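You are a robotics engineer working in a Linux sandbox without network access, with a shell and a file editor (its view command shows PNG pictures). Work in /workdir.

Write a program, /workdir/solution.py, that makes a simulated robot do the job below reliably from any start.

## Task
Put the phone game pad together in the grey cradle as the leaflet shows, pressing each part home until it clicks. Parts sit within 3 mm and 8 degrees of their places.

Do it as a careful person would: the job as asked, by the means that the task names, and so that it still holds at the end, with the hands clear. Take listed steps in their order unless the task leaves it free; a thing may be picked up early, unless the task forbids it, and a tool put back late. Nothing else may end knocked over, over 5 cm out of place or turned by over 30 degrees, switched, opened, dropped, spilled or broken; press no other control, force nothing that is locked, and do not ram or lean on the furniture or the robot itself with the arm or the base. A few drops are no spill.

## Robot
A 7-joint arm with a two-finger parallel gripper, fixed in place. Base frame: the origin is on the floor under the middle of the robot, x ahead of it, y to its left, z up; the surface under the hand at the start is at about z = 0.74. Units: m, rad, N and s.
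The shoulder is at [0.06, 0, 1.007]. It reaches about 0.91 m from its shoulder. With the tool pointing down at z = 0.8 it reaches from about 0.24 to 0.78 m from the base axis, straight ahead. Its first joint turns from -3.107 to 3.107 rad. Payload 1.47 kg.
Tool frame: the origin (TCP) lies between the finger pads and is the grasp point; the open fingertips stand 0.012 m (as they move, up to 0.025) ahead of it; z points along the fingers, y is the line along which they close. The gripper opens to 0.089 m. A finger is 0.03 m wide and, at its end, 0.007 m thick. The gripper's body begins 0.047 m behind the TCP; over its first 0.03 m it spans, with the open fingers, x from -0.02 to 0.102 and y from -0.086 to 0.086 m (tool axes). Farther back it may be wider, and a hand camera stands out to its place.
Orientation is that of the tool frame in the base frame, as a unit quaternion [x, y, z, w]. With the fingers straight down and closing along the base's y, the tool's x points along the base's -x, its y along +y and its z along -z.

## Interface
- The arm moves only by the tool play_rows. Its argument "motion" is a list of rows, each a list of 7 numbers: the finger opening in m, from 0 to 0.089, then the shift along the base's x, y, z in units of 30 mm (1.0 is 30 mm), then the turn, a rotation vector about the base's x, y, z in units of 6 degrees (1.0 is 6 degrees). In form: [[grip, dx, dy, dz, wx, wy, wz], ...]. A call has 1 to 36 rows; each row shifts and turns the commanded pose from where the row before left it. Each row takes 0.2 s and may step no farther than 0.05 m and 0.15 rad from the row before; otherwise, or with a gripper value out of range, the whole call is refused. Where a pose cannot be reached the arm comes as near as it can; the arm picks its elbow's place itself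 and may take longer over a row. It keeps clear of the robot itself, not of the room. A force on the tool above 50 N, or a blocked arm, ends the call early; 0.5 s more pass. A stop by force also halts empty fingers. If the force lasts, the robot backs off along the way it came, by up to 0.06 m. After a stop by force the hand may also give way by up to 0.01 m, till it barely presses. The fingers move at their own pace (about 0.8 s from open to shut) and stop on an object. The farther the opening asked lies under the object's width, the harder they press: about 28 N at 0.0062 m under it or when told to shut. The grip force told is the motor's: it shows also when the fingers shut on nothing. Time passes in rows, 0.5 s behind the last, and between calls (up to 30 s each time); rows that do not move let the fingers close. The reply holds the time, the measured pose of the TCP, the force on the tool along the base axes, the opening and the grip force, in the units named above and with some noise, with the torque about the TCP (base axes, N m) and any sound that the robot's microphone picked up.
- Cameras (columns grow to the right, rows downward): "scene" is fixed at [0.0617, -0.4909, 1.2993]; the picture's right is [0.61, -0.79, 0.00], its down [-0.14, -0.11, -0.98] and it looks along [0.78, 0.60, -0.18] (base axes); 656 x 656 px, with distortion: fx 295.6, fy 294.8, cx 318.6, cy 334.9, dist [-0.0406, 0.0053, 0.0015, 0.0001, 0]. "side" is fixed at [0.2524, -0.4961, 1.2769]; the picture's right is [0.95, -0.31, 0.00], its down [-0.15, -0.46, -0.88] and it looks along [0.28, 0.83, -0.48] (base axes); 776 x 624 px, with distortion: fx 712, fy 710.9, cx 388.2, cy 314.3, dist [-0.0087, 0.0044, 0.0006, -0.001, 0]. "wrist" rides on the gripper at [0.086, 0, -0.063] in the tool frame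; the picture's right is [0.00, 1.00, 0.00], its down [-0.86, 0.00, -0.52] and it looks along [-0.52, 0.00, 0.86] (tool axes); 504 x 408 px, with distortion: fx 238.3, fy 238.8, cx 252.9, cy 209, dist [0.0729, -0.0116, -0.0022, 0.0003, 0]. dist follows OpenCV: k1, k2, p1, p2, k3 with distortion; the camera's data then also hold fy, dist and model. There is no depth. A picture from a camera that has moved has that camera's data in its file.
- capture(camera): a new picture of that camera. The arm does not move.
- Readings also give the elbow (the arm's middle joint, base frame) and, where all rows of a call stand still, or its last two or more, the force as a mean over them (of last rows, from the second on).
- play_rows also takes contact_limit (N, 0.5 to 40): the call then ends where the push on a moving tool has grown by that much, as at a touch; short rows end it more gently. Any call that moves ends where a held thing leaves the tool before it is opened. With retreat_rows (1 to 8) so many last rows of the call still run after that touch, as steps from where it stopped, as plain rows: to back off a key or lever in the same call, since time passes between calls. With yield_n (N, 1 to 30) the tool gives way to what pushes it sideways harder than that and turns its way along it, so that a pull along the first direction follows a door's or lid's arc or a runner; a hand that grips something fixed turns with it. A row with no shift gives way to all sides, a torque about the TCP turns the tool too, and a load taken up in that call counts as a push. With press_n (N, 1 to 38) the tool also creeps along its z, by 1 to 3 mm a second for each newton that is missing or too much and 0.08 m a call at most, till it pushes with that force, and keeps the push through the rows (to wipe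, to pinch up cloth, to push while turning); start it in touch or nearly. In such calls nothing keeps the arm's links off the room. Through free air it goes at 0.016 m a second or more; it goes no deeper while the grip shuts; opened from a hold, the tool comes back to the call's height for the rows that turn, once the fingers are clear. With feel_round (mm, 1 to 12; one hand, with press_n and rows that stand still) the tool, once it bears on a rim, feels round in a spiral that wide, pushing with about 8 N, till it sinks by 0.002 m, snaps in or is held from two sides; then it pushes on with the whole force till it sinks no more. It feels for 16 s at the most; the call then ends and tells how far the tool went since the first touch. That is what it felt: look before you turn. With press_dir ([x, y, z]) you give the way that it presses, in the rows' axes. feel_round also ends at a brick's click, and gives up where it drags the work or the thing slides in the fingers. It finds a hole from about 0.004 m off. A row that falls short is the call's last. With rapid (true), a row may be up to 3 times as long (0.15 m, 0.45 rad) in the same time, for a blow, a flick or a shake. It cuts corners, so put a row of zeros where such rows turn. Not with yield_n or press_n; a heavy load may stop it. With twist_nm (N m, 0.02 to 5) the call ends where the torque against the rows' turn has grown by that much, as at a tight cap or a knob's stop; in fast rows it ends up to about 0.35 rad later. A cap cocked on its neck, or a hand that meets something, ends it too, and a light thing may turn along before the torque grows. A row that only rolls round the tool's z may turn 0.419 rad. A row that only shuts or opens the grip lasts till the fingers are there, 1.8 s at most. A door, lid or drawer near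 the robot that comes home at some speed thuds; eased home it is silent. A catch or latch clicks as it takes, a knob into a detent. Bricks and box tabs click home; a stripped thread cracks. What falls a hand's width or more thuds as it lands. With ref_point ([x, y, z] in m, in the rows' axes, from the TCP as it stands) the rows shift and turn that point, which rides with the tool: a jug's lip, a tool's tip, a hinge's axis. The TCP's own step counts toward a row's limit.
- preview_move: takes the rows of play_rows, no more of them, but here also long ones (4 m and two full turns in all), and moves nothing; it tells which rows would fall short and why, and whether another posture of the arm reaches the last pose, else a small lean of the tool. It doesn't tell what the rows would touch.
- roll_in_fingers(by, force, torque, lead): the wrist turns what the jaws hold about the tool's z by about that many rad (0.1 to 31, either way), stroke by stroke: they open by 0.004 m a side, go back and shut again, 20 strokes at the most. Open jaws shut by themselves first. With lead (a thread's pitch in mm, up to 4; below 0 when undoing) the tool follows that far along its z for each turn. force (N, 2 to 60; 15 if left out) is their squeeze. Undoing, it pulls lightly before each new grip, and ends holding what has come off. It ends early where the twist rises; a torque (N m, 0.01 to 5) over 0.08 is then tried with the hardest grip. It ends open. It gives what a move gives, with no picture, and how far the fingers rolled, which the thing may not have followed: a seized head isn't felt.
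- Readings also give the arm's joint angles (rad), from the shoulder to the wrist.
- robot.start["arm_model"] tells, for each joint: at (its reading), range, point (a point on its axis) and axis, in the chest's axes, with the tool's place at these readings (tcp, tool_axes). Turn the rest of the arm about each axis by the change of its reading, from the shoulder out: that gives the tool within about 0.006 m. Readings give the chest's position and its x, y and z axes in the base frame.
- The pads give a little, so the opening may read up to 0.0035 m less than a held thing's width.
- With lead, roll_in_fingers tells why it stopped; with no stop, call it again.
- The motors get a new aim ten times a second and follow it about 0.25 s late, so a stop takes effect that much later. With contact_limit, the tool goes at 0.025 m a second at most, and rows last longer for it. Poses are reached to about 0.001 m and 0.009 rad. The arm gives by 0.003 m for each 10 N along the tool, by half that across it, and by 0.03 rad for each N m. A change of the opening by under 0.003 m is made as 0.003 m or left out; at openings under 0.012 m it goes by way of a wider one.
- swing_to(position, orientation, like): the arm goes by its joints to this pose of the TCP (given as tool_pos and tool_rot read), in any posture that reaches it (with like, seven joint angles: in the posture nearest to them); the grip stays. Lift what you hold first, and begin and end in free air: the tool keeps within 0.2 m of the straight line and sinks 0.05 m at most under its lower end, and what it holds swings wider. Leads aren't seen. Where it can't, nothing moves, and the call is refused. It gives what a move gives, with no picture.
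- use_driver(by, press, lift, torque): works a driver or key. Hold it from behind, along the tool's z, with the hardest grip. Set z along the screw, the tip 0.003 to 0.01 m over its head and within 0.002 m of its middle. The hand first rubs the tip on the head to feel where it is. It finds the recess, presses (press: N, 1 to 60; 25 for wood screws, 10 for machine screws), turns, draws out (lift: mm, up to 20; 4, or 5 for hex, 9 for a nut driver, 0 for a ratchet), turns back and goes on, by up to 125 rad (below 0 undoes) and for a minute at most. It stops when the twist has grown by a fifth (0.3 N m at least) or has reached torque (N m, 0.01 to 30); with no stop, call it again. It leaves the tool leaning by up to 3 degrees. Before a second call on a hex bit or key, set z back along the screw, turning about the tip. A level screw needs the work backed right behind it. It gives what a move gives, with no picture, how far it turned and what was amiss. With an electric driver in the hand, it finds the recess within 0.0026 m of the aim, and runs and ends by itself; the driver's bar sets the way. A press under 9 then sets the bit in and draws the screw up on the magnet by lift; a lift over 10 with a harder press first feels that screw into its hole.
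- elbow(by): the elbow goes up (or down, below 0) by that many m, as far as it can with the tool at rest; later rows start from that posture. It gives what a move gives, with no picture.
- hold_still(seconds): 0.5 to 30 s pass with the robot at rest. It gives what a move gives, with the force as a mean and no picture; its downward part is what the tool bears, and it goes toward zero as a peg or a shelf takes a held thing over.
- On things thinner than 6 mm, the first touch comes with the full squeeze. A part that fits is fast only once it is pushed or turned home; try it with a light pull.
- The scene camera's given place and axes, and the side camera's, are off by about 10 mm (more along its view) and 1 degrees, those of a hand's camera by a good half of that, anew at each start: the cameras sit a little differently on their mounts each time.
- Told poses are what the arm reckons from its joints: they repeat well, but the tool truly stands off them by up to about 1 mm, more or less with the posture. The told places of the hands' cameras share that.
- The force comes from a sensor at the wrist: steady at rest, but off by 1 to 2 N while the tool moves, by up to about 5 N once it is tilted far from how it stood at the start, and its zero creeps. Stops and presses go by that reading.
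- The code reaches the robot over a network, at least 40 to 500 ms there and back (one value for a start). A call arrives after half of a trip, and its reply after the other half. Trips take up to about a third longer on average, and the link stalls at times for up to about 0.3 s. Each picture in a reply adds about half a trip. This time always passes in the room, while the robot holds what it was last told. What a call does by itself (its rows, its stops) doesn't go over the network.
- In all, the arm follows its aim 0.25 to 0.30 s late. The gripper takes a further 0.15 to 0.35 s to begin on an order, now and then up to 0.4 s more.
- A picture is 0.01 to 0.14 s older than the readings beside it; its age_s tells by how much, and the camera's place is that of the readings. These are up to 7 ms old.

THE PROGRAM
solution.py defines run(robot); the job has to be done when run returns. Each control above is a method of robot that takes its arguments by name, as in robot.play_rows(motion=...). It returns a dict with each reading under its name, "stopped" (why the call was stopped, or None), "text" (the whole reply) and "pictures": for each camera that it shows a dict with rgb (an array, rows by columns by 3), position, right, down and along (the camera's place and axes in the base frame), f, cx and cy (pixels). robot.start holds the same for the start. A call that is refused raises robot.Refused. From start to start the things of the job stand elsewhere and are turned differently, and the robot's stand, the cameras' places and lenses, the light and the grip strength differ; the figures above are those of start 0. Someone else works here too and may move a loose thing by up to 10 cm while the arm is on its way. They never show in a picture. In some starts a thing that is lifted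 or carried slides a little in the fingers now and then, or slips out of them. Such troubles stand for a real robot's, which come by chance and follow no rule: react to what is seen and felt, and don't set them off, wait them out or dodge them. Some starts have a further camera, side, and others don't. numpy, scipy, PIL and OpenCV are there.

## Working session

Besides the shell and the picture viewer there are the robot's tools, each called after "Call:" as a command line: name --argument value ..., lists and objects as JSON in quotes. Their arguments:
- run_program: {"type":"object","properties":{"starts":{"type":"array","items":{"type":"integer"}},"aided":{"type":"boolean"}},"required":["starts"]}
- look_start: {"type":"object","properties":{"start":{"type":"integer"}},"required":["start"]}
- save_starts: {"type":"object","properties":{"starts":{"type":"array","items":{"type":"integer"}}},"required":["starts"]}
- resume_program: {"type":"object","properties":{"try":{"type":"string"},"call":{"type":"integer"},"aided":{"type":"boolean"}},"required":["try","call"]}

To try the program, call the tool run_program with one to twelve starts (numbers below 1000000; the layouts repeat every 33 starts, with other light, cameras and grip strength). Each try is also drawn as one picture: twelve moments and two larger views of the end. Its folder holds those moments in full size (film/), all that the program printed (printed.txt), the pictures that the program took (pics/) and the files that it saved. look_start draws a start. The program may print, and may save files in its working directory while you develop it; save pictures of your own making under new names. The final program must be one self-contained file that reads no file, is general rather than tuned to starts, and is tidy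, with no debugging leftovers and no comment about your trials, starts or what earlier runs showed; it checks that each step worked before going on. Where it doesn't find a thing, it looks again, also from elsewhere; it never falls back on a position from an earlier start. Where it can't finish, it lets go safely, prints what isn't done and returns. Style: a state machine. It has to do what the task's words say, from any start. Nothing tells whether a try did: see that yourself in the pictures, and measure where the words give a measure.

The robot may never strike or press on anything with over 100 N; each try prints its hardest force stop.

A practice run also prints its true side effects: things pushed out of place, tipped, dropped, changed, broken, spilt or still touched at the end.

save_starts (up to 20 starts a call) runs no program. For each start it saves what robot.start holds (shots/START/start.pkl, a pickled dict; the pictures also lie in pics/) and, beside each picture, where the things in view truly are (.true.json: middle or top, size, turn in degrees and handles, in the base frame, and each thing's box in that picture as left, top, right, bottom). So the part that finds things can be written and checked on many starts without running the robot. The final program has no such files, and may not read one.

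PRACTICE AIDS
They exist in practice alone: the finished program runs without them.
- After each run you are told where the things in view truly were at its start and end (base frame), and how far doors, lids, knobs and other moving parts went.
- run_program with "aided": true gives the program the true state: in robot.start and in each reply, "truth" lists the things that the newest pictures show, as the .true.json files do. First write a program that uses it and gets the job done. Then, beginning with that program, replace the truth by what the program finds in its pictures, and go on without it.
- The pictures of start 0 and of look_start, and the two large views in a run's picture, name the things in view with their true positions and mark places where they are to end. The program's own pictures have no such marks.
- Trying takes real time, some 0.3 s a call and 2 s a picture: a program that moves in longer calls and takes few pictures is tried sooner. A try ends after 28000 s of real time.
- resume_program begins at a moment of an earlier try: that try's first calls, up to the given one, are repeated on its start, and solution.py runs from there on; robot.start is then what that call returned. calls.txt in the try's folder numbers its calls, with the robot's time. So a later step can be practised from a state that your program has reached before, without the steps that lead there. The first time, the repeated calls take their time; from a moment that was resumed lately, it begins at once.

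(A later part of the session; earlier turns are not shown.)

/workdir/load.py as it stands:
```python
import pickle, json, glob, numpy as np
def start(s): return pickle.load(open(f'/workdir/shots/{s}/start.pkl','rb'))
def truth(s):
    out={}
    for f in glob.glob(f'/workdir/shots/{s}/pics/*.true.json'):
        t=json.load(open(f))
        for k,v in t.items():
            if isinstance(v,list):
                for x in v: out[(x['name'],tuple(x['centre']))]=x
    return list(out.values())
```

View /workdir/start0/pics/000_side.png

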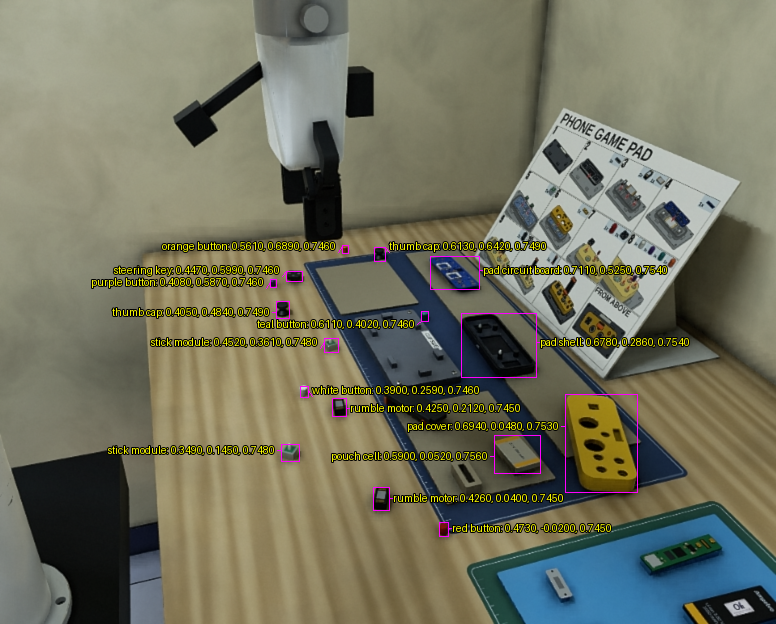

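View /workdir/v/all_side_a.png

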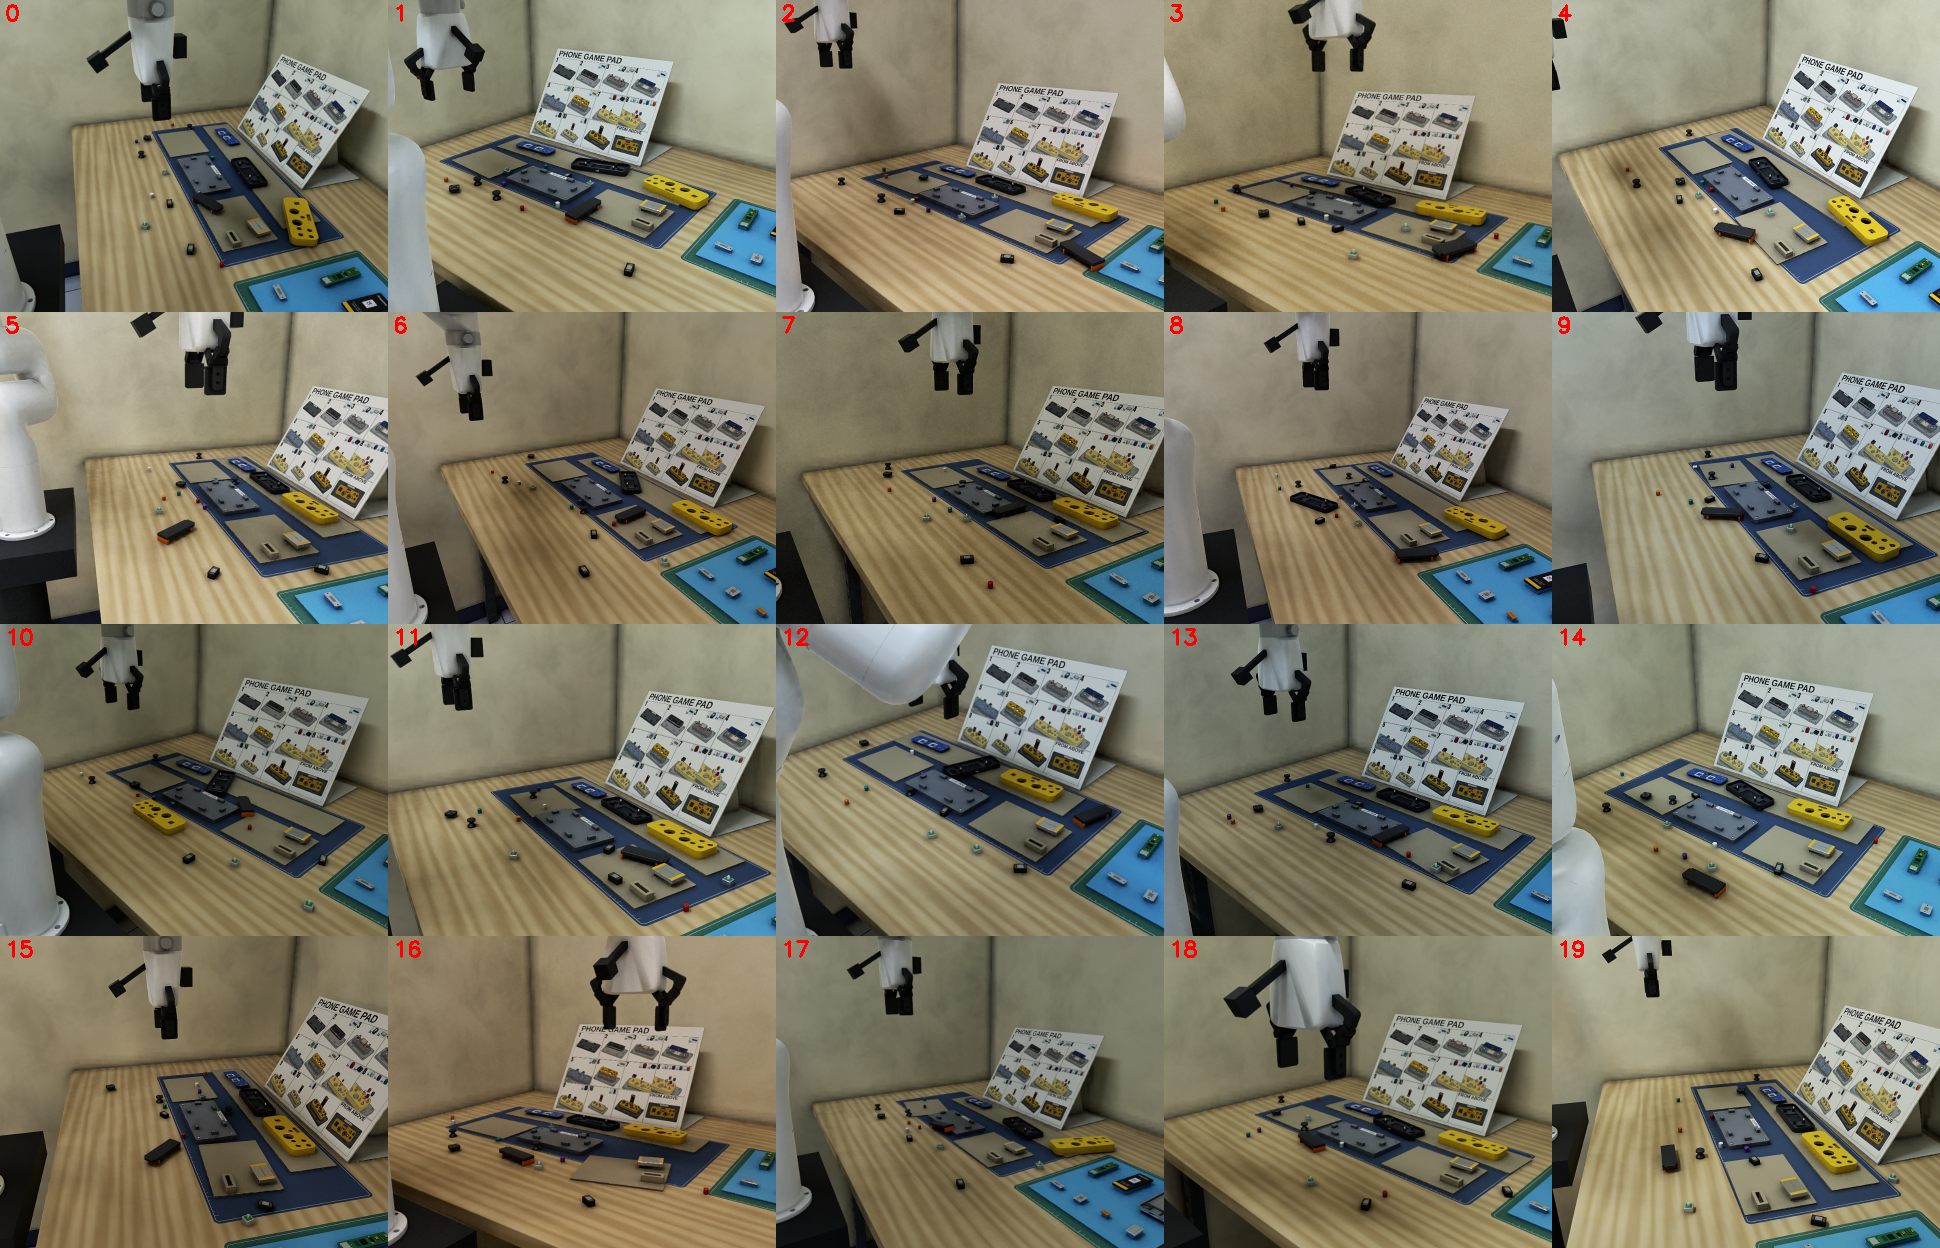

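```bash
cd /workdir && cat g1.py g2.py g3.py g4.py solution.py | cut -c1-260; python -c "
from load import *
for t in truth(19): print(t)
s=start(19); print(s.keys()); print(s['pictures']['wrist'].keys())"
```

```text
from geo import *
B=Block
def cradle(w,h,t,cr,sx,sy,sd,sh,lw,lh,ly,bx,by,bl,bw,bh,ex,el,ch):
    bl_=[B((w,h),(0,t),'grey',corner=cr),B((lw,lh),(t,t+.1),'white',at=(0,ly))]
    for a in(-1,1):
        for b in(-1,1):
            bl_+=[B(sd,(t,t+sh),'steel',at=(a*sx,b*sy)),B((bl,bw),(t,t+bh),'grey',at=(a*bx,b*by))]
        bl_+=[B((bw,el),(t,t+bh),'grey',at=(a*ex,0))]
    return Solid(*bl_,spacing=3)
m,T,dv=geofit(cradle,dict(w=194,h=94,t=12,cr=6,sx=89.5,sy=39,sd=7,sh=0.8,lw=56,lh=11.2,ly=40,bx=43,by=33,bl=20,bw=7,bh=7,ex=81,el=16,ch=1),shift(0.55,-0.079,0.74)@turn(z=-90*DEG),V['cradle'])
a=[draw(m,T,p) for p in V['cradle'][:3]]
def board(w,h,t,cr,sx,sy,so,si,sh,hx,hy,hd,ax,ay,b1x,b1y,b2x,b2y,b3x,b3y,b4x,b4y,rx,ry,pd,cy,cw,chh):
    b=[B((w,h),(0,t),'blue',corner=cr),B((cw,cw),(t,t+chh),'black',at=(0,cy))]
    for a in(-1,1): b+=[B((so,so),(t,t+sh),'white',at=(a*sx,sy)),B((si,si),(t,t+9),'white',at=(a*sx,sy),cut=True),B(hd,(t,t+.05),'black',at=(a*hx,hy))]
    for q in((ax,ay),(b1x,b1y),(b2x,b2y),(b3x,b3y),(b4x,b4y),(rx,ry)): b.append(B(pd,(t,t+.1),'gold',at=q))
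    return Solid(*b)
m,T,dv=geofit(board,dict(w=128,h=42,t=1.6,cr=7,sx=21,sy=-9,so=21,si=15.6,sh=3,hx=38,hy=11,hd=4,ax=-54,ay=4,b1x=46,b1y=13,b2x=56,b2y=11,b3x=42,b3y=-8,b4x=58,b4y=-8,rx=0,ry=2,pd=6.4,cy=12,cw=10,chh=1),shift(0.699,0.106,0.752)@turn(z=-87*DEG),V['board'])
a+=[draw(m,T,p) for p in V['board'][:3]]
def cover(w,h,t,cr,sx,sy,sd,kx,ky,kw,kd,b1x,b1y,b2x,b2y,b3x,b3y,b4x,b4y,ry,rd,bd,bdep,cy,cw,ch,cd,th):
    b=[B((w,h),(0,t),'yellow',corner=cr),B((w-5,h-5),(-1,t-th),'yellow',cut=True,corner=8),B((kw,kw),(t-kd,t),'',at=(kx,ky),cut=True),B((cw,ch),(t-cd,t),'',at=(0,cy),cut=True),B(rd,(t-bdep,t),'',at=(0,ry),cut=True)]
    for a in(-1,1): b+=[B(sd,(0,t),'',at=(a*sx,sy),cut=True)]
    for q in((b1x,b1y),(b2x,b2y),(b3x,b3y),(b4x,b4y)): b.append(B(bd,(t-bdep,t),'',at=q,cut=True))
    return Solid(*b)
m,T,dv=geofit(cover,dict(w=154,h=58,t=18,cr=12,sx=21,sy=-9,sd=22,kx=-53,ky=2,kw=11,kd=4,b1x=46,b1y=14,b2x=66,b2y=14,b3x=42,b3y=-8,b4x=62,b4y=-8,ry=7,rd=9,bd=10,bdep=4,cy=21,cw=23,ch=7,cd=4,th=5),shift(0.7,-0.257,0.744)@turn(z=-88*DEG),V['cover'])
a+=[draw(m,T,p) for p in V['cover'][:3]]
def shell(w,h,t,cr,lw,lh,lt,iw,ih,fl,cw,ch,pk,mx,mw,mh,px,py,qy,pd,ph,nd,nh):
    b=[B((w,h),(0,t),'black',corner=cr),B((lw,lh),(t,lt),'black',corner=cr-2),B((iw,ih),(fl,lt),'',corner=cr-4,cut=True),B((cw,ch),(pk,fl),'',cut=True)]
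    for a in(-1,1): b+=[B((mw,mh),(pk,fl),'',at=(a*mx,0),cut=True),B(pd,(fl,ph),'black',at=(a*px,py)),B(pd,(fl,ph),'black',at=(a*px,qy)),B(nd,(ph,nh),'steel',at=(a*px,py))]
    return Solid(*b)
m,T,dv=geofit(shell,dict(w=154,h=58,t=11,cr=12,lw=150,lh=54,lt=13,iw=146,ih=50,fl=5,cw=51,ch=33,pk=2,mx=52,mw=15,mh=25,px=38,py=12,qy=-12,pd=7,ph=13,nd=4,nh=18),shift(0.6995,-0.069,0.744)@turn(z=-92*DEG),V['shell'])
a+=[draw(m,T,p) for p in V['shell'][:3]]
cv2.imwrite('v/a.png',np.vstack([np.hstack(a[i:i+3]) for i in range(0,len(a),3)]))
from geo import *
B=Block; a=[]
def go(make,par,T,views,**k):
    m,T,dv=geofit(make,par,T,views,**k); a.append(np.hstack([draw(m,shift(*d)@T,p,(300,220)) for p,d in list(zip(views,dv))[:5]]+[np.zeros((220,300,3),np.uint8)]*(5-len(views)))); return T
def stick(w,h,g,pd,ph): return Solid(B((w,w),(0,h),'white'),B((g,g),(h,h+.1),'green'),B(pd,(h,ph),'white'),spacing=1.2)
go(stick,dict(w=15,h=10,g=11,pd=4,ph=16.5),shift(0.39,-0.363,0.74)@turn(z=165*DEG),V['stick'])
def key(w,z0,h,cr,dd,dr,s): return Solid(B((s,s),(0,z0),'black'),B((w,w),(z0,h),'black',corner=cr),*[B(dd,(h,h+.1),'grey',at=q) for q in((dr,0),(-dr,0),(0,dr),(0,-dr))],spacing=1.2)
go(key,dict(w=24,z0=6,h=12.5,cr=5,dd=4.5,dr=8,s=11),shift(0.616,0.155,0.744)@turn(z=60*DEG),V['key'],fixed=('s',))
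def cap(d0,h0,h1,dn,h2,h3,dt,h4): return Solid(B(d0,(0,h0),'black'),B(d0,(h0,h1),'black',top=dn),B(dn,(h1,h2),'black'),B(dn,(h2,h3),'black',top=dt),B(dt,(h3,h4),'black'),spacing=1.2)
go(cap,dict(d0=19.5,h0=2,h1=7,dn=10,h2=11.5,h3=14.5,dt=19,h4=19),shift(0.45,-0.118,0.74),V['cap'][1:]+V['red'][3:4],psig=(3e-3,3e-3,1e-5,1e-5,1e-5,1e-5))
def motor(w,l,h,cr,ww,wl,gy,gw,gl): return Solid(B((w,l),(0,h),'black',corner=cr),B((ww,wl),(h,h+.1),'white'),*[B((gw,gl),(h,h+.1),'gold',at=(0,s*gy)) for s in(-1,1)],spacing=1.2)
go(motor,dict(w=14,l=24,h=10.8,cr=1.5,ww=10,wl=12,gy=9,gw=10,gl=3.5),shift(0.539,-0.249,0.744)@turn(z=-165*DEG),V['motor'])
def btn(d0,d1,h0,h,dt,h1): return Solid(B(d0,(0,h0),'red'),B(d1,(h0,h1),'red'),B(d1,(h1,h),'red',top=dt),spacing=1.0)
go(btn,dict(d0=8.5,d1=9,h0=4,h=11,dt=8.4,h1=10.5),shift(0.496,0.001,0.74),V['red'],psig=(3e-3,3e-3,1e-5,1e-5,1e-5,1e-5),fixed=('h0','h1'))
go(btn,dict(d0=9.5,d1=10,h0=4,h=12,dt=9.4,h1=11.5),shift(0.488,-0.158,0.74),V['cap'],psig=(3e-3,3e-3,1e-5,1e-5,1e-5,1e-5),fixed=('h0','h1'))
def cell(w,l,h,g): return Solid(B((w,l),(0,h),'steel'),*[B((g,l),(h,h+.1),'gold',at=(s*(w-g)/2,0)) for s in(-1,1)])
Tc=go(cell,dict(w=50,l=32,h=7.5,g=6),shift(0.578,-0.367,0.752)@turn(z=-87*DEG),V['holder'])
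def holder(w,l,h,cr,sw,sl): return Solid(B((w,l),(0,h),'card',corner=cr),B((sw,sl),(0,h),'',cut=True))
Th=go(holder,dict(w=40,l=18,h=14,cr=2,sw=28,sl=7),shift(0.522,-0.376,0.744)@turn(z=-87*DEG),V['holder'],Rs=(8,6,4,3,2,1.5),psig=(8e-3,8e-3,1e-5,1e-5,1e-5,.05))
print((inverse(Tc)@Th)[:3,3])
cv2.imwrite('v/a.png',np.vstack(a))
from ds import ortho
cv2.imwrite('v/b.png',np.vstack([ortho(V['clip'][0],(0.365,-0.2),-120,0.756,130,60,8),ortho(V['clip'][3],(0.365,-0.2),-120,0.756,130,60,8)]))
from geo import *
B=Block; a=[]
def go(make,par,T,views,**k):
    m,T,dv=geofit(make,par,T,views,**k); a.append(np.hstack([draw(m,shift(*d)@T,p,(400,240)) for p,d in list(zip(views,dv))[-4:]])); return T
def holder(w,l,h,cr,sw,sl): return Solid(B((w,l),(0,h),'card',corner=cr),B((sw,sl),(0,h),'',cut=True))
# slot centre by dark blob
uv=[]
for p in V['holder'][1:]:
    u=C.proj(p,[0.512,-0.383,0.757])[0].astype(int); g=p['rgb'].astype(float).mean(2)
    n,lab,st,cen=cv2.connectedComponentsWithStats((g<0.5*np.median(g[max(0,u[1]-30):u[1]+30,u[0]-30:u[0]+30])).astype(np.uint8))
    k=min([i for i in range(1,n) if st[i,4]>150],key=lambda i:np.linalg.norm(cen[i]-u)); uv.append(cen[k])
c=C.tri(V['holder'][1:],[[x] for x in uv]); print(c)
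Th=go(holder,dict(w=42,l=18,h=(c[2]-.744)*1000,cr=2,sw=31,sl=7),shift(c[0],c[1],0.744)@turn(z=-90*DEG),V['holder'][1:],Rs=(4,3,2,1.5),psig=(8e-3,8e-3,1e-5,1e-5,1e-5,.05))
def clip(tw,tt,th,w,t,L,jd,j0,j1,jt,jw): return Solid(B((tw,th),(jd+t/2-tt/2,jd+t/2+tt/2),'black',at=(0,th/2)),B((w,L-th),(jd,jd+t),'black',at=(0,(L+th)/2)),B((jw,jt),(0,jd),'orange',at=(0,j0)),B((jw,jt),(0,jd),'orange',at=(0,j1)))
T=go(clip,dict(tw=22,tt=5.3,th=5.1,w=29.6,t=5.8,L=87.8,jd=11.5,j0=15.5,j1=85.8,jt=4,jw=29.6),shift(0.3691,-0.2357,0.74)@turn(z=-1.1*DEG),V['clip'],Rs=(3,2,1.5),psig=(3e-3,3e-3,1e-5,1e-5,1e-5,.05))
cv2.imwrite('v/a.png',np.vstack(a))
from geo import *
from load import *
from ds import L
def ov(p,T,polys,box,s):
    x0,y0,x1,y1=box
    im=cv2.resize((255*(p['rgb'][y0:y1,x0:x1,::-1]/255.)**0.5).astype(np.uint8),None,fx=s,fy=s,interpolation=cv2.INTER_CUBIC)
    for P in polys:
        uv=(C.proj(p,apply(T,np.array(P)*MM))+0.5-(x0,y0))*s
        cv2.polylines(im,[uv.astype(np.int32)],True,(255,0,255),1)
    return im
def fingers(w):
    tip=12-42.039+np.sqrt(55**2-(35.465-(88.9-w)/2)**2); out=[]
    for s in(-1,1):
        for x in(-15,15): out.append([(x,s*(w/2+y),tip-d) for y,d in((0,0),(7,0),(7,38),(0,38))])
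    return out
body=[[(x,y,z) for x,y in((-37.5,-37.5),(37.5,-37.5),(37.5,37.5),(-37.5,37.5))] for z in(-150,)]+[[(x,y,-47) for x,y in((-20,-50),(20,-50),(20,50),(-20,50))]]+[[(0,0,-250),(0,0,0)],[(86,0,-63),(86,0,-47),(102,0,-47)],[(-60,0,-105),(-60,0,-150),(-37,0,-150)]]
ims=[]
for s in (0,1,16,15):
    d=start(s); p=d['pictures']['side']; T=pose(d['tool_pos'],Rotation.from_quat(d['tool_rot']).as_matrix())
    u,v=C.proj(p,T[:3,3])[0].astype(int); x0=max(0,u-140);y0=max(0,v-230)
    ims.append(ov(p,T,fingers(88.7)+body,(x0,y0,x0+260,y0+260),1.8))
a=np.hstack(ims); ims=[]
for t,r in L:
    if t in('g0.089','g0.04','g0.012'):
        p=V[t][0]; q=r['pictures']['wrist']
        Rt=np.array([[0,-0.8556,-0.5177],[1,0,0],[0,-0.5177,0.8556]]); T=pose(q['position'],C.Rc(q))@inverse(pose((0.086,0,-0.063),Rt))
        ims.append(ov(p,T,fingers(min(88.7,float(t[1:])*1000)),(0,220,312,408),2))
b=np.hstack(ims)
cv2.imwrite('v/a.png',np.vstack([a,b]))
import numpy as np, pickle, time
from scipy.spatial.transform import Rotation as Rot
CAM=np.array([0.086,0,-0.063])
def down(yaw,pitch=0.0):
    """yaw: direction in which the camera looks; pitch>0 tilts fingers forward"""
    R0=np.array([[-1,0,0],[0,1,0],[0,0,-1.]])
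    return Rot.from_euler('z',yaw).as_matrix()@Rot.from_euler('y',-pitch).as_matrix()@R0
class Arm:
    def __init__(s,robot):
        s.r=robot; s.last=robot.start; s.g=0.089; s.log=[]
    @property
    def p(s): return np.array(s.last['tool_pos'])
    @property
    def R(s): return Rot.from_quat(s.last['tool_rot']).as_matrix()
    def rows(s,p,R,step=0.045,rstep=0.14):
        d=np.array(p)-s.p; w=Rot.from_matrix(R@s.R.T).as_rotvec()
        n=int(max(1,np.ceil(np.linalg.norm(d)/step),np.ceil(np.linalg.norm(w)/rstep)))
        return [[s.g,*(d/n/0.03),*(np.degrees(w)/n/6)] for _ in range(n)]
    def go(s,p,R,step=0.045,**k):
        rows=s.rows(p,R,step)
        for i in range(0,len(rows),36):
            s.last=s.r.play_rows(motion=[[float(x) for x in r] for r in rows[i:i+36]],**k)
            if s.last['stopped']: print('stopped',s.last['stopped']); break
        e=np.linalg.norm(s.p-p)
        if e>0.003: print('off',round(e,4),p)
        return s.last
    def grip(s,g):
        s.g=g; s.last=s.r.play_rows(motion=[[g,0,0,0,0,0,0]]); return s.last
    def snap(s,tag,cam='wrist'):
        r=s.r.capture(camera=cam)
        s.log.append((tag,r)); return r
    def save(s):
        pickle.dump(s.log,open('log.pkl','wb'))
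import numpy as np
from scipy.spatial.transform import Rotation as Rot
def skew(a): return np.array([[0,-a[2],a[1]],[a[2],0,-a[0]],[-a[1],a[0],0]])
class Kin:
    def __init__(s,start):
        m=start['arm_model']; s.at=np.array(m['at']); s.lim=np.array(m['range'])
        c=np.array(start['chest position']); A=np.array(start['chest axes']).T
        s.pt=np.array(m['point'])@A.T+c; s.ax=np.array(m['axis'])@A.T; s.ax/=np.linalg.norm(s.ax,axis=1)[:,None]
        s.tcp=A@np.array(m['tcp'])+c; s.R=Rot.from_matrix(A@np.array(m['tool_axes']).T).as_matrix()
        s.K=[skew(a) for a in s.ax]
    def fk(s,q):
        R=np.eye(3); t=np.zeros(3); P=[];Z=[]
        for i in range(7):
            P.append(R@s.pt[i]+t); Z.append(R@s.ax[i])
            d=q[i]-s.at[i]; Ri=np.eye(3)+np.sin(d)*s.K[i]+(1-np.cos(d))*s.K[i]@s.K[i]
            t=t+R@(s.pt[i]-Ri@s.pt[i]); R=R@Ri
        return R@s.tcp+t,R@s.R,np.array(P),np.array(Z)
    def ik(s,p,R,q,n=100):
        q=np.array(q,float)
        for _ in range(n):
            pp,RR,P,Z=s.fk(q); e=np.r_[p-pp,0.3*Rot.from_matrix(R@RR.T).as_rotvec()]
            J=np.r_[np.cross(Z,pp-P).T,0.3*Z.T]
            Ji=J.T@np.linalg.inv(J@J.T+1e-4*np.eye(6))
            dq=Ji@e+(np.eye(7)-Ji@J)@(-0.3*q*np.array([0,0,1,0,0.0,0,0]))
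            q=q+dq*min(1,0.3/np.abs(dq).max()); q[:6]=np.clip(q[:6],s.lim[:6,0]+.02,s.lim[:6,1]-.02)
            if np.abs(dq).max()<1e-4: break
        q[6]=(q[6]+np.pi)%(2*np.pi)-np.pi
        return q,np.linalg.norm(e)
def run(robot):
    a=Arm(robot); k=Kin(robot.start)
    def solve(p,R):
        az=np.arctan2(p[1],p[0]-0.06)
        best=None
        for q5 in (0,1.5,-1.5):
            q,e=k.ik(p,R,[az,0.2,0,1.6,q5,1.2,0])
            if e<2e-4 and abs(q[6])<3.0: return q
    def swing(p,R,q):
        t=a.last['t']
        a.last=robot.swing_to(position=[float(x) for x in p],orientation=[float(x) for x in Rot.from_matrix(R).as_quat()],like=[float(x) for x in q])
        print('swing',round(a.last['t']-t,1),np.round(np.array(a.last['joint angles'])-q,2),np.round((a.p-p)*1000,1),a.last['stopped'])
    def view(tag,P,yaw,dist,pitch=0.0,off=0.0):
        R=down(yaw,pitch)
        look=R@np.array([-np.sin(0.546-off),0,np.cos(0.546-off)])
        p=np.array(P)-look*dist-R@CAM
        pts=np.array([[x,y,0.015] for x in(-.015,.015) for y in (-.055,.055)]+[[x,y,-.06] for x in(-.04,.04) for y in(-.086,.086)]+[[.11,y,z] for y in(-.02,.02) for z in(-.045,-.09)])@R.T+p
        if pts[:,2].min()<0.78 or ((pts-[0.785,0,0.74])@[-0.875,0,0.486]).min()<0.012: print('skip',tag,yaw,pitch); return
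        q=solve(p,R)
        if q is None: print('far',tag,yaw,pitch); return
        up=np.array([-0.03,0,0.06])
        q2=solve(p+up,R)
        if q2 is None: return
        a.go(a.p+up,a.R)
        swing(p+up,R,q2)
        a.go(p,R,step=0.03)
        a.last=robot.play_rows(motion=[[a.g,0,0,0,0,0,0]]*2)
        print(tag,np.round((a.p-p)*1000,1),np.round(Rot.from_matrix(a.R@R.T).as_rotvec(),3))
        a.snap(tag)
    items=[('cradle',[0.55,-0.075,0.75],0.17),('shell',[0.7,-0.07,0.755],0.155),('board',[0.7,0.105,0.755],0.15),('cover',[0.7,-0.258,0.76],0.15),('clip',[0.365,-0.2,0.75],0.14),('holder',[0.55,-0.38,0.755],0.145),('stick',[0.39,-0.363,0.748],0.135),('key',[0.
    for n,c,d in items:
        az=np.arctan2(c[1],c[0]-0.06)
        view(n,c,az+0.25,d-0.02,0,0.45)
        view(n,c,az+0.3,d,0.6,0.1)
        view(n,c,az+1.5,d,0.5,0.1)
        view(n,c,az+3.0,d,0.0,0.1)
        view(n,c,az-1.5,d,0.1,0.2)
    a.go(a.p+[0,0,0.1],a.R)
    p=np.array([0.38,0.05,0.80]); R=down(1.0)
    swing(p+[0,0,.06],R,solve(p+[0,0,.06],R))
    for g in (0.089,0.06,0.04,0.025,0.012,0.0):
        a.go([0.38,0.05,0.775],R); a.grip(g); a.snap(f'g{g}')
        r=a.go([0.38,0.05,0.745],R,contact_limit=3)
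        print(g,r['opening'],r['tool_pos'],r['contact_force'],r['stopped'])
        r=robot.play_rows(motion=[[g,0,0,0,0,0,0]]*3); a.last=r
        print('   ',r['tool_pos'],r['contact_force'])
    a.go([0.38,0.05,0.80],R)
    print(a.last['text'])
    a.save()
{'name': 'pad shell', 'centre': [0.7, -0.07, 0.754], 'size': [0.154, 0.058, 0.02], 'yaw': -92.0, 'tilt': 0, 'foot_top_z': [0.744, 0.764], 'box': [306, 312, 351, 338]}
{'name': 'pouch cell', 'centre': [0.578, -0.367, 0.756], 'size': [0.05, 0.032, 0.008], 'yaw': -87.0, 'tilt': 0, 'foot_top_z': [0.752, 0.759], 'box': [374, 378, 398, 396]}
{'name': 'rumble motor', 'centre': [0.539, -0.249, 0.749], 'size': [0.014, 0.024, 0.011], 'yaw': -165.0, 'tilt': 0, 'foot_top_z': [0.744, 0.755], 'box': [333, 370, 344, 379]}
{'name': 'rumble motor', 'centre': [0.588, -0.453, 0.745], 'size': [0.014, 0.024, 0.011], 'yaw': -125.0, 'tilt': 0, 'foot_top_z': [0.74, 0.751], 'box': [412, 401, 425, 410]}
{'name': 'pad circuit board', 'centre': [0.7, 0.105, 0.754], 'size': [0.128, 0.042, 0.005], 'yaw': -87.0, 'tilt': 0, 'foot_top_z': [0.752, 0.757], 'box': [275, 297, 307, 313]}
{'name': 'stick module', 'centre': [0.779, -0.378, 0.748], 'size': [0.015, 0.015, 0.017], 'yaw': -45.0, 'tilt': 0, 'foot_top_z': [0.74, 0.757], 'box': [424, 351, 432, 358]}
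{'name': 'stick module', 'centre': [0.39, -0.363, 0.748], 'size': [0.015, 0.015, 0.017], 'yaw': 165.0, 'tilt': 0, 'foot_top_z': [0.74, 0.757], 'box': [329, 431, 338, 440]}
{'name': 'pad cover', 'centre': [0.7, -0.258, 0.753], 'size': [0.154, 0.058, 0.018], 'yaw': -88.0, 'tilt': 0, 'foot_top_z': [0.744, 0.762], 'box': [351, 331, 405, 365]}
{'name': 'steering key', 'centre': [0.616, 0.155, 0.75], 'size': [0.024, 0.024, 0.013], 'yaw': 60.0, 'tilt': 0, 'foot_top_z': [0.744, 0.757], 'box': [259, 306, 267, 313]}
{'name': 'red button', 'centre': [0.496, 0.001, 0.745], 'size': [0.009, 0.009, 0.011], 'yaw': -169.0, 'tilt': 0, 'foot_top_z': [0.74, 0.751]}
{'name': 'orange button', 'centre': [0.408, -0.056, 0.746], 'size': [0.01, 0.01, 0.012], 'yaw': -34.0, 'tilt': 0, 'foot_top_z': [0.74, 0.752]}
{'name': 'teal button', 'centre': [0.424, 0.144, 0.746], 'size': [0.01, 0.01, 0.012], 'yaw': -46.0, 'tilt': 0, 'foot_top_z': [0.74, 0.752]}
{'name': 'purple button', 'centre': [0.538, -0.193, 0.746], 'size': [0.01, 0.01, 0.012], 'yaw': -25.0, 'tilt': 0, 'foot_top_z': [0.74, 0.752]}
{'name': 'white button', 'centre': [0.488, -0.158, 0.746], 'size': [0.01, 0.01, 0.012], 'yaw': -78.0, 'tilt': 0, 'foot_top_z': [0.74, 0.752]}
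{'name': 'thumb cap', 'centre': [0.437, -0.189, 0.749], 'size': [0.02, 0.019, 0.019], 'yaw': -27.0, 'tilt': 0, 'foot_top_z': [0.74, 0.759], 'box': [289, 379, 297, 390]}
{'name': 'thumb cap', 'centre': [0.703, 0.276, 0.749], 'size': [0.02, 0.019, 0.019], 'yaw': 58.0, 'tilt': 0, 'foot_top_z': [0.74, 0.759], 'box': [258, 288, 264, 294]}
dict_keys(['stopped', 'text', 't', 'tool_pos', 'tool_rot', 'contact_force', 'moment', 'opening', 'gripper_force', 'joint angles', 'elbow', 'chest position', 'chest axes', 'pictures', 'arm_model'])
dict_keys(['position', 'right', 'down', 'along', 'f', 'cx', 'cy', 'fy', 'dist', 'model', 'age_s', 'rgb'])
```

```bash
cd /workdir && python g4.py && python g1.py && python g2.py && python g3.py && python g4.py
```

```text
{'w': 195.71, 'h': 95.84, 't': 11.63, 'cr': 5.91, 'sx': 89.36, 'sy': 38.96, 'sd': 6.4, 'sh': 0.79, 'lw': 56.07, 'lh': 11.27, 'ly': 40.98, 'bx': 43.9, 'by': 33.32, 'bl': 19.94, 'bw': 8.12, 'bh': 8.07, 'ex': 81.35, 'el': 15.96, 'ch': 1.0} pos [ 0.5493 -0.0791  0.74  ] yaw -89.91 med 0.21 dv 0.00024
{'w': 127.74, 'h': 42.1, 't': 1.37, 'cr': 7.86, 'sx': 20.95, 'sy': -8.97, 'so': 20.68, 'si': 15.73, 'sh': 3.0, 'hx': 37.87, 'hy': 10.92, 'hd': 3.82, 'ax': -53.85, 'ay': 4.0, 'b1x': 45.85, 'b1y': 12.96, 'b2x': 55.82, 'b2y': 10.97, 'b3x': 41.88, 'b3y': -7.97, 'b4x': 57.77, 'b4y': -7.93, 'rx': 0.03, 'ry': 2.01, 'pd': 6.18, 'cy': 11.98, 'cw': 10.13, 'chh': 0.28} pos [0.6988 0.1059 0.752 ] yaw -86.86 med 0.18 dv 0.00034
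{'w': 153.66, 'h': 58.13, 't': 17.43, 'cr': 12.34, 'sx': 20.91, 'sy': -9.17, 'sd': 22.61, 'kx': -53.17, 'ky': 1.62, 'kw': 12.39, 'kd': 4.14, 'b1x': 45.78, 'b1y': 13.87, 'b2x': 65.67, 'b2y': 13.86, 'b3x': 41.89, 'b3y': -8.17, 'b4x': 61.67, 'b4y': -8.04, 'ry': 6.94, 'rd': 9.33, 'bd': 10.33, 'bdep': 0.8, 'cy': 20.86, 'cw': 22.62, 'ch': 7.72, 'cd': 0.9, 'th': 5.0} pos [ 0.6997 -0.2568  0.744 ] yaw -87.91 med 0.31 dv 0.00023
{'w': 153.67, 'h': 58.03, 't': 11.46, 'cr': 12.52, 'lw': 149.6, 'lh': 53.37, 'lt': 12.91, 'iw': 146.83, 'ih': 49.94, 'fl': 4.36, 'cw': 50.75, 'ch': 32.49, 'pk': 4.0, 'mx': 52.76, 'mw': 14.94, 'mh': 24.49, 'px': 37.96, 'py': 10.91, 'qy': -13.01, 'pd': 6.91, 'ph': 14.27, 'nd': 3.88, 'nh': 17.28} pos [ 0.6993 -0.0689  0.744 ] yaw -91.86 med 0.3 dv 0.00026
{'w': 14.74, 'h': 9.81, 'g': 10.77, 'pd': 4.14, 'ph': 15.36} pos [ 0.3897 -0.3622  0.74  ] yaw 165.47 med 0.17 dv 0.00014
{'w': 23.76, 'z0': 5.56, 'h': 12.67, 'cr': 4.75, 'dd': 4.46, 'dr': 7.98, 's': 11.0} pos [0.6149 0.1556 0.744 ] yaw 60.06 med 0.16 dv 0.00014
{'d0': 19.85, 'h0': 1.93, 'h1': 8.95, 'dn': 10.0, 'h2': 11.53, 'h3': 13.93, 'dt': 18.77, 'h4': 17.77} pos [ 0.4493 -0.118   0.74  ] yaw -0.0 med 0.2 dv 0.0001
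{'w': 13.63, 'l': 23.65, 'h': 10.55, 'cr': 1.47, 'ww': 8.89, 'wl': 11.88, 'gy': 8.99, 'gw': 8.77, 'gl': 3.3} pos [ 0.5389 -0.2483  0.744 ] yaw -164.87 med 0.11 dv 0.00015
{'d0': 7.41, 'd1': 8.72, 'h0': 4.0, 'h': 11.0, 'dt': 8.41, 'h1': 10.5} pos [0.495  0.0011 0.74  ] yaw 0.0 med 0.36 dv 0.00013
{'d0': 8.94, 'd1': 10.2, 'h0': 4.0, 'h': 11.26, 'dt': 10.27, 'h1': 11.5} pos [ 0.4872 -0.1578  0.74  ] yaw -0.0 med 0.16 dv 0.00016
{'w': 49.96, 'l': 31.99, 'h': 6.71, 'g': 6.43} pos [ 0.578  -0.3665  0.752 ] yaw -86.58 med 0.21 dv 0.00022
{'w': 40.64, 'l': 17.57, 'h': 12.81, 'cr': 3.2, 'sw': 30.33, 'sl': 5.26} pos [ 0.5224 -0.3766  0.744 ] yaw -90.64 med 0.32 dv 0.0001
[ 0.0067 -0.0561 -0.008 ]
[ 0.5099 -0.3798  0.7558]
{'w': 42.0, 'l': 19.21, 'h': 12.97, 'cr': 2.14, 'sw': 30.37, 'sl': 7.43} pos [ 0.51   -0.3799  0.744 ] yaw -90.55 med 0.2 dv 0.00015
{'tw': 21.91, 'tt': 5.27, 'th': 5.21, 'w': 29.61, 't': 5.77, 'L': 87.84, 'jd': 11.51, 'j0': 16.1, 'j1': 85.78, 'jt': 4.39, 'jw': 28.53} pos [ 0.3692 -0.2358  0.74  ] yaw -1.05 med 0.17 dv 0.00019
```

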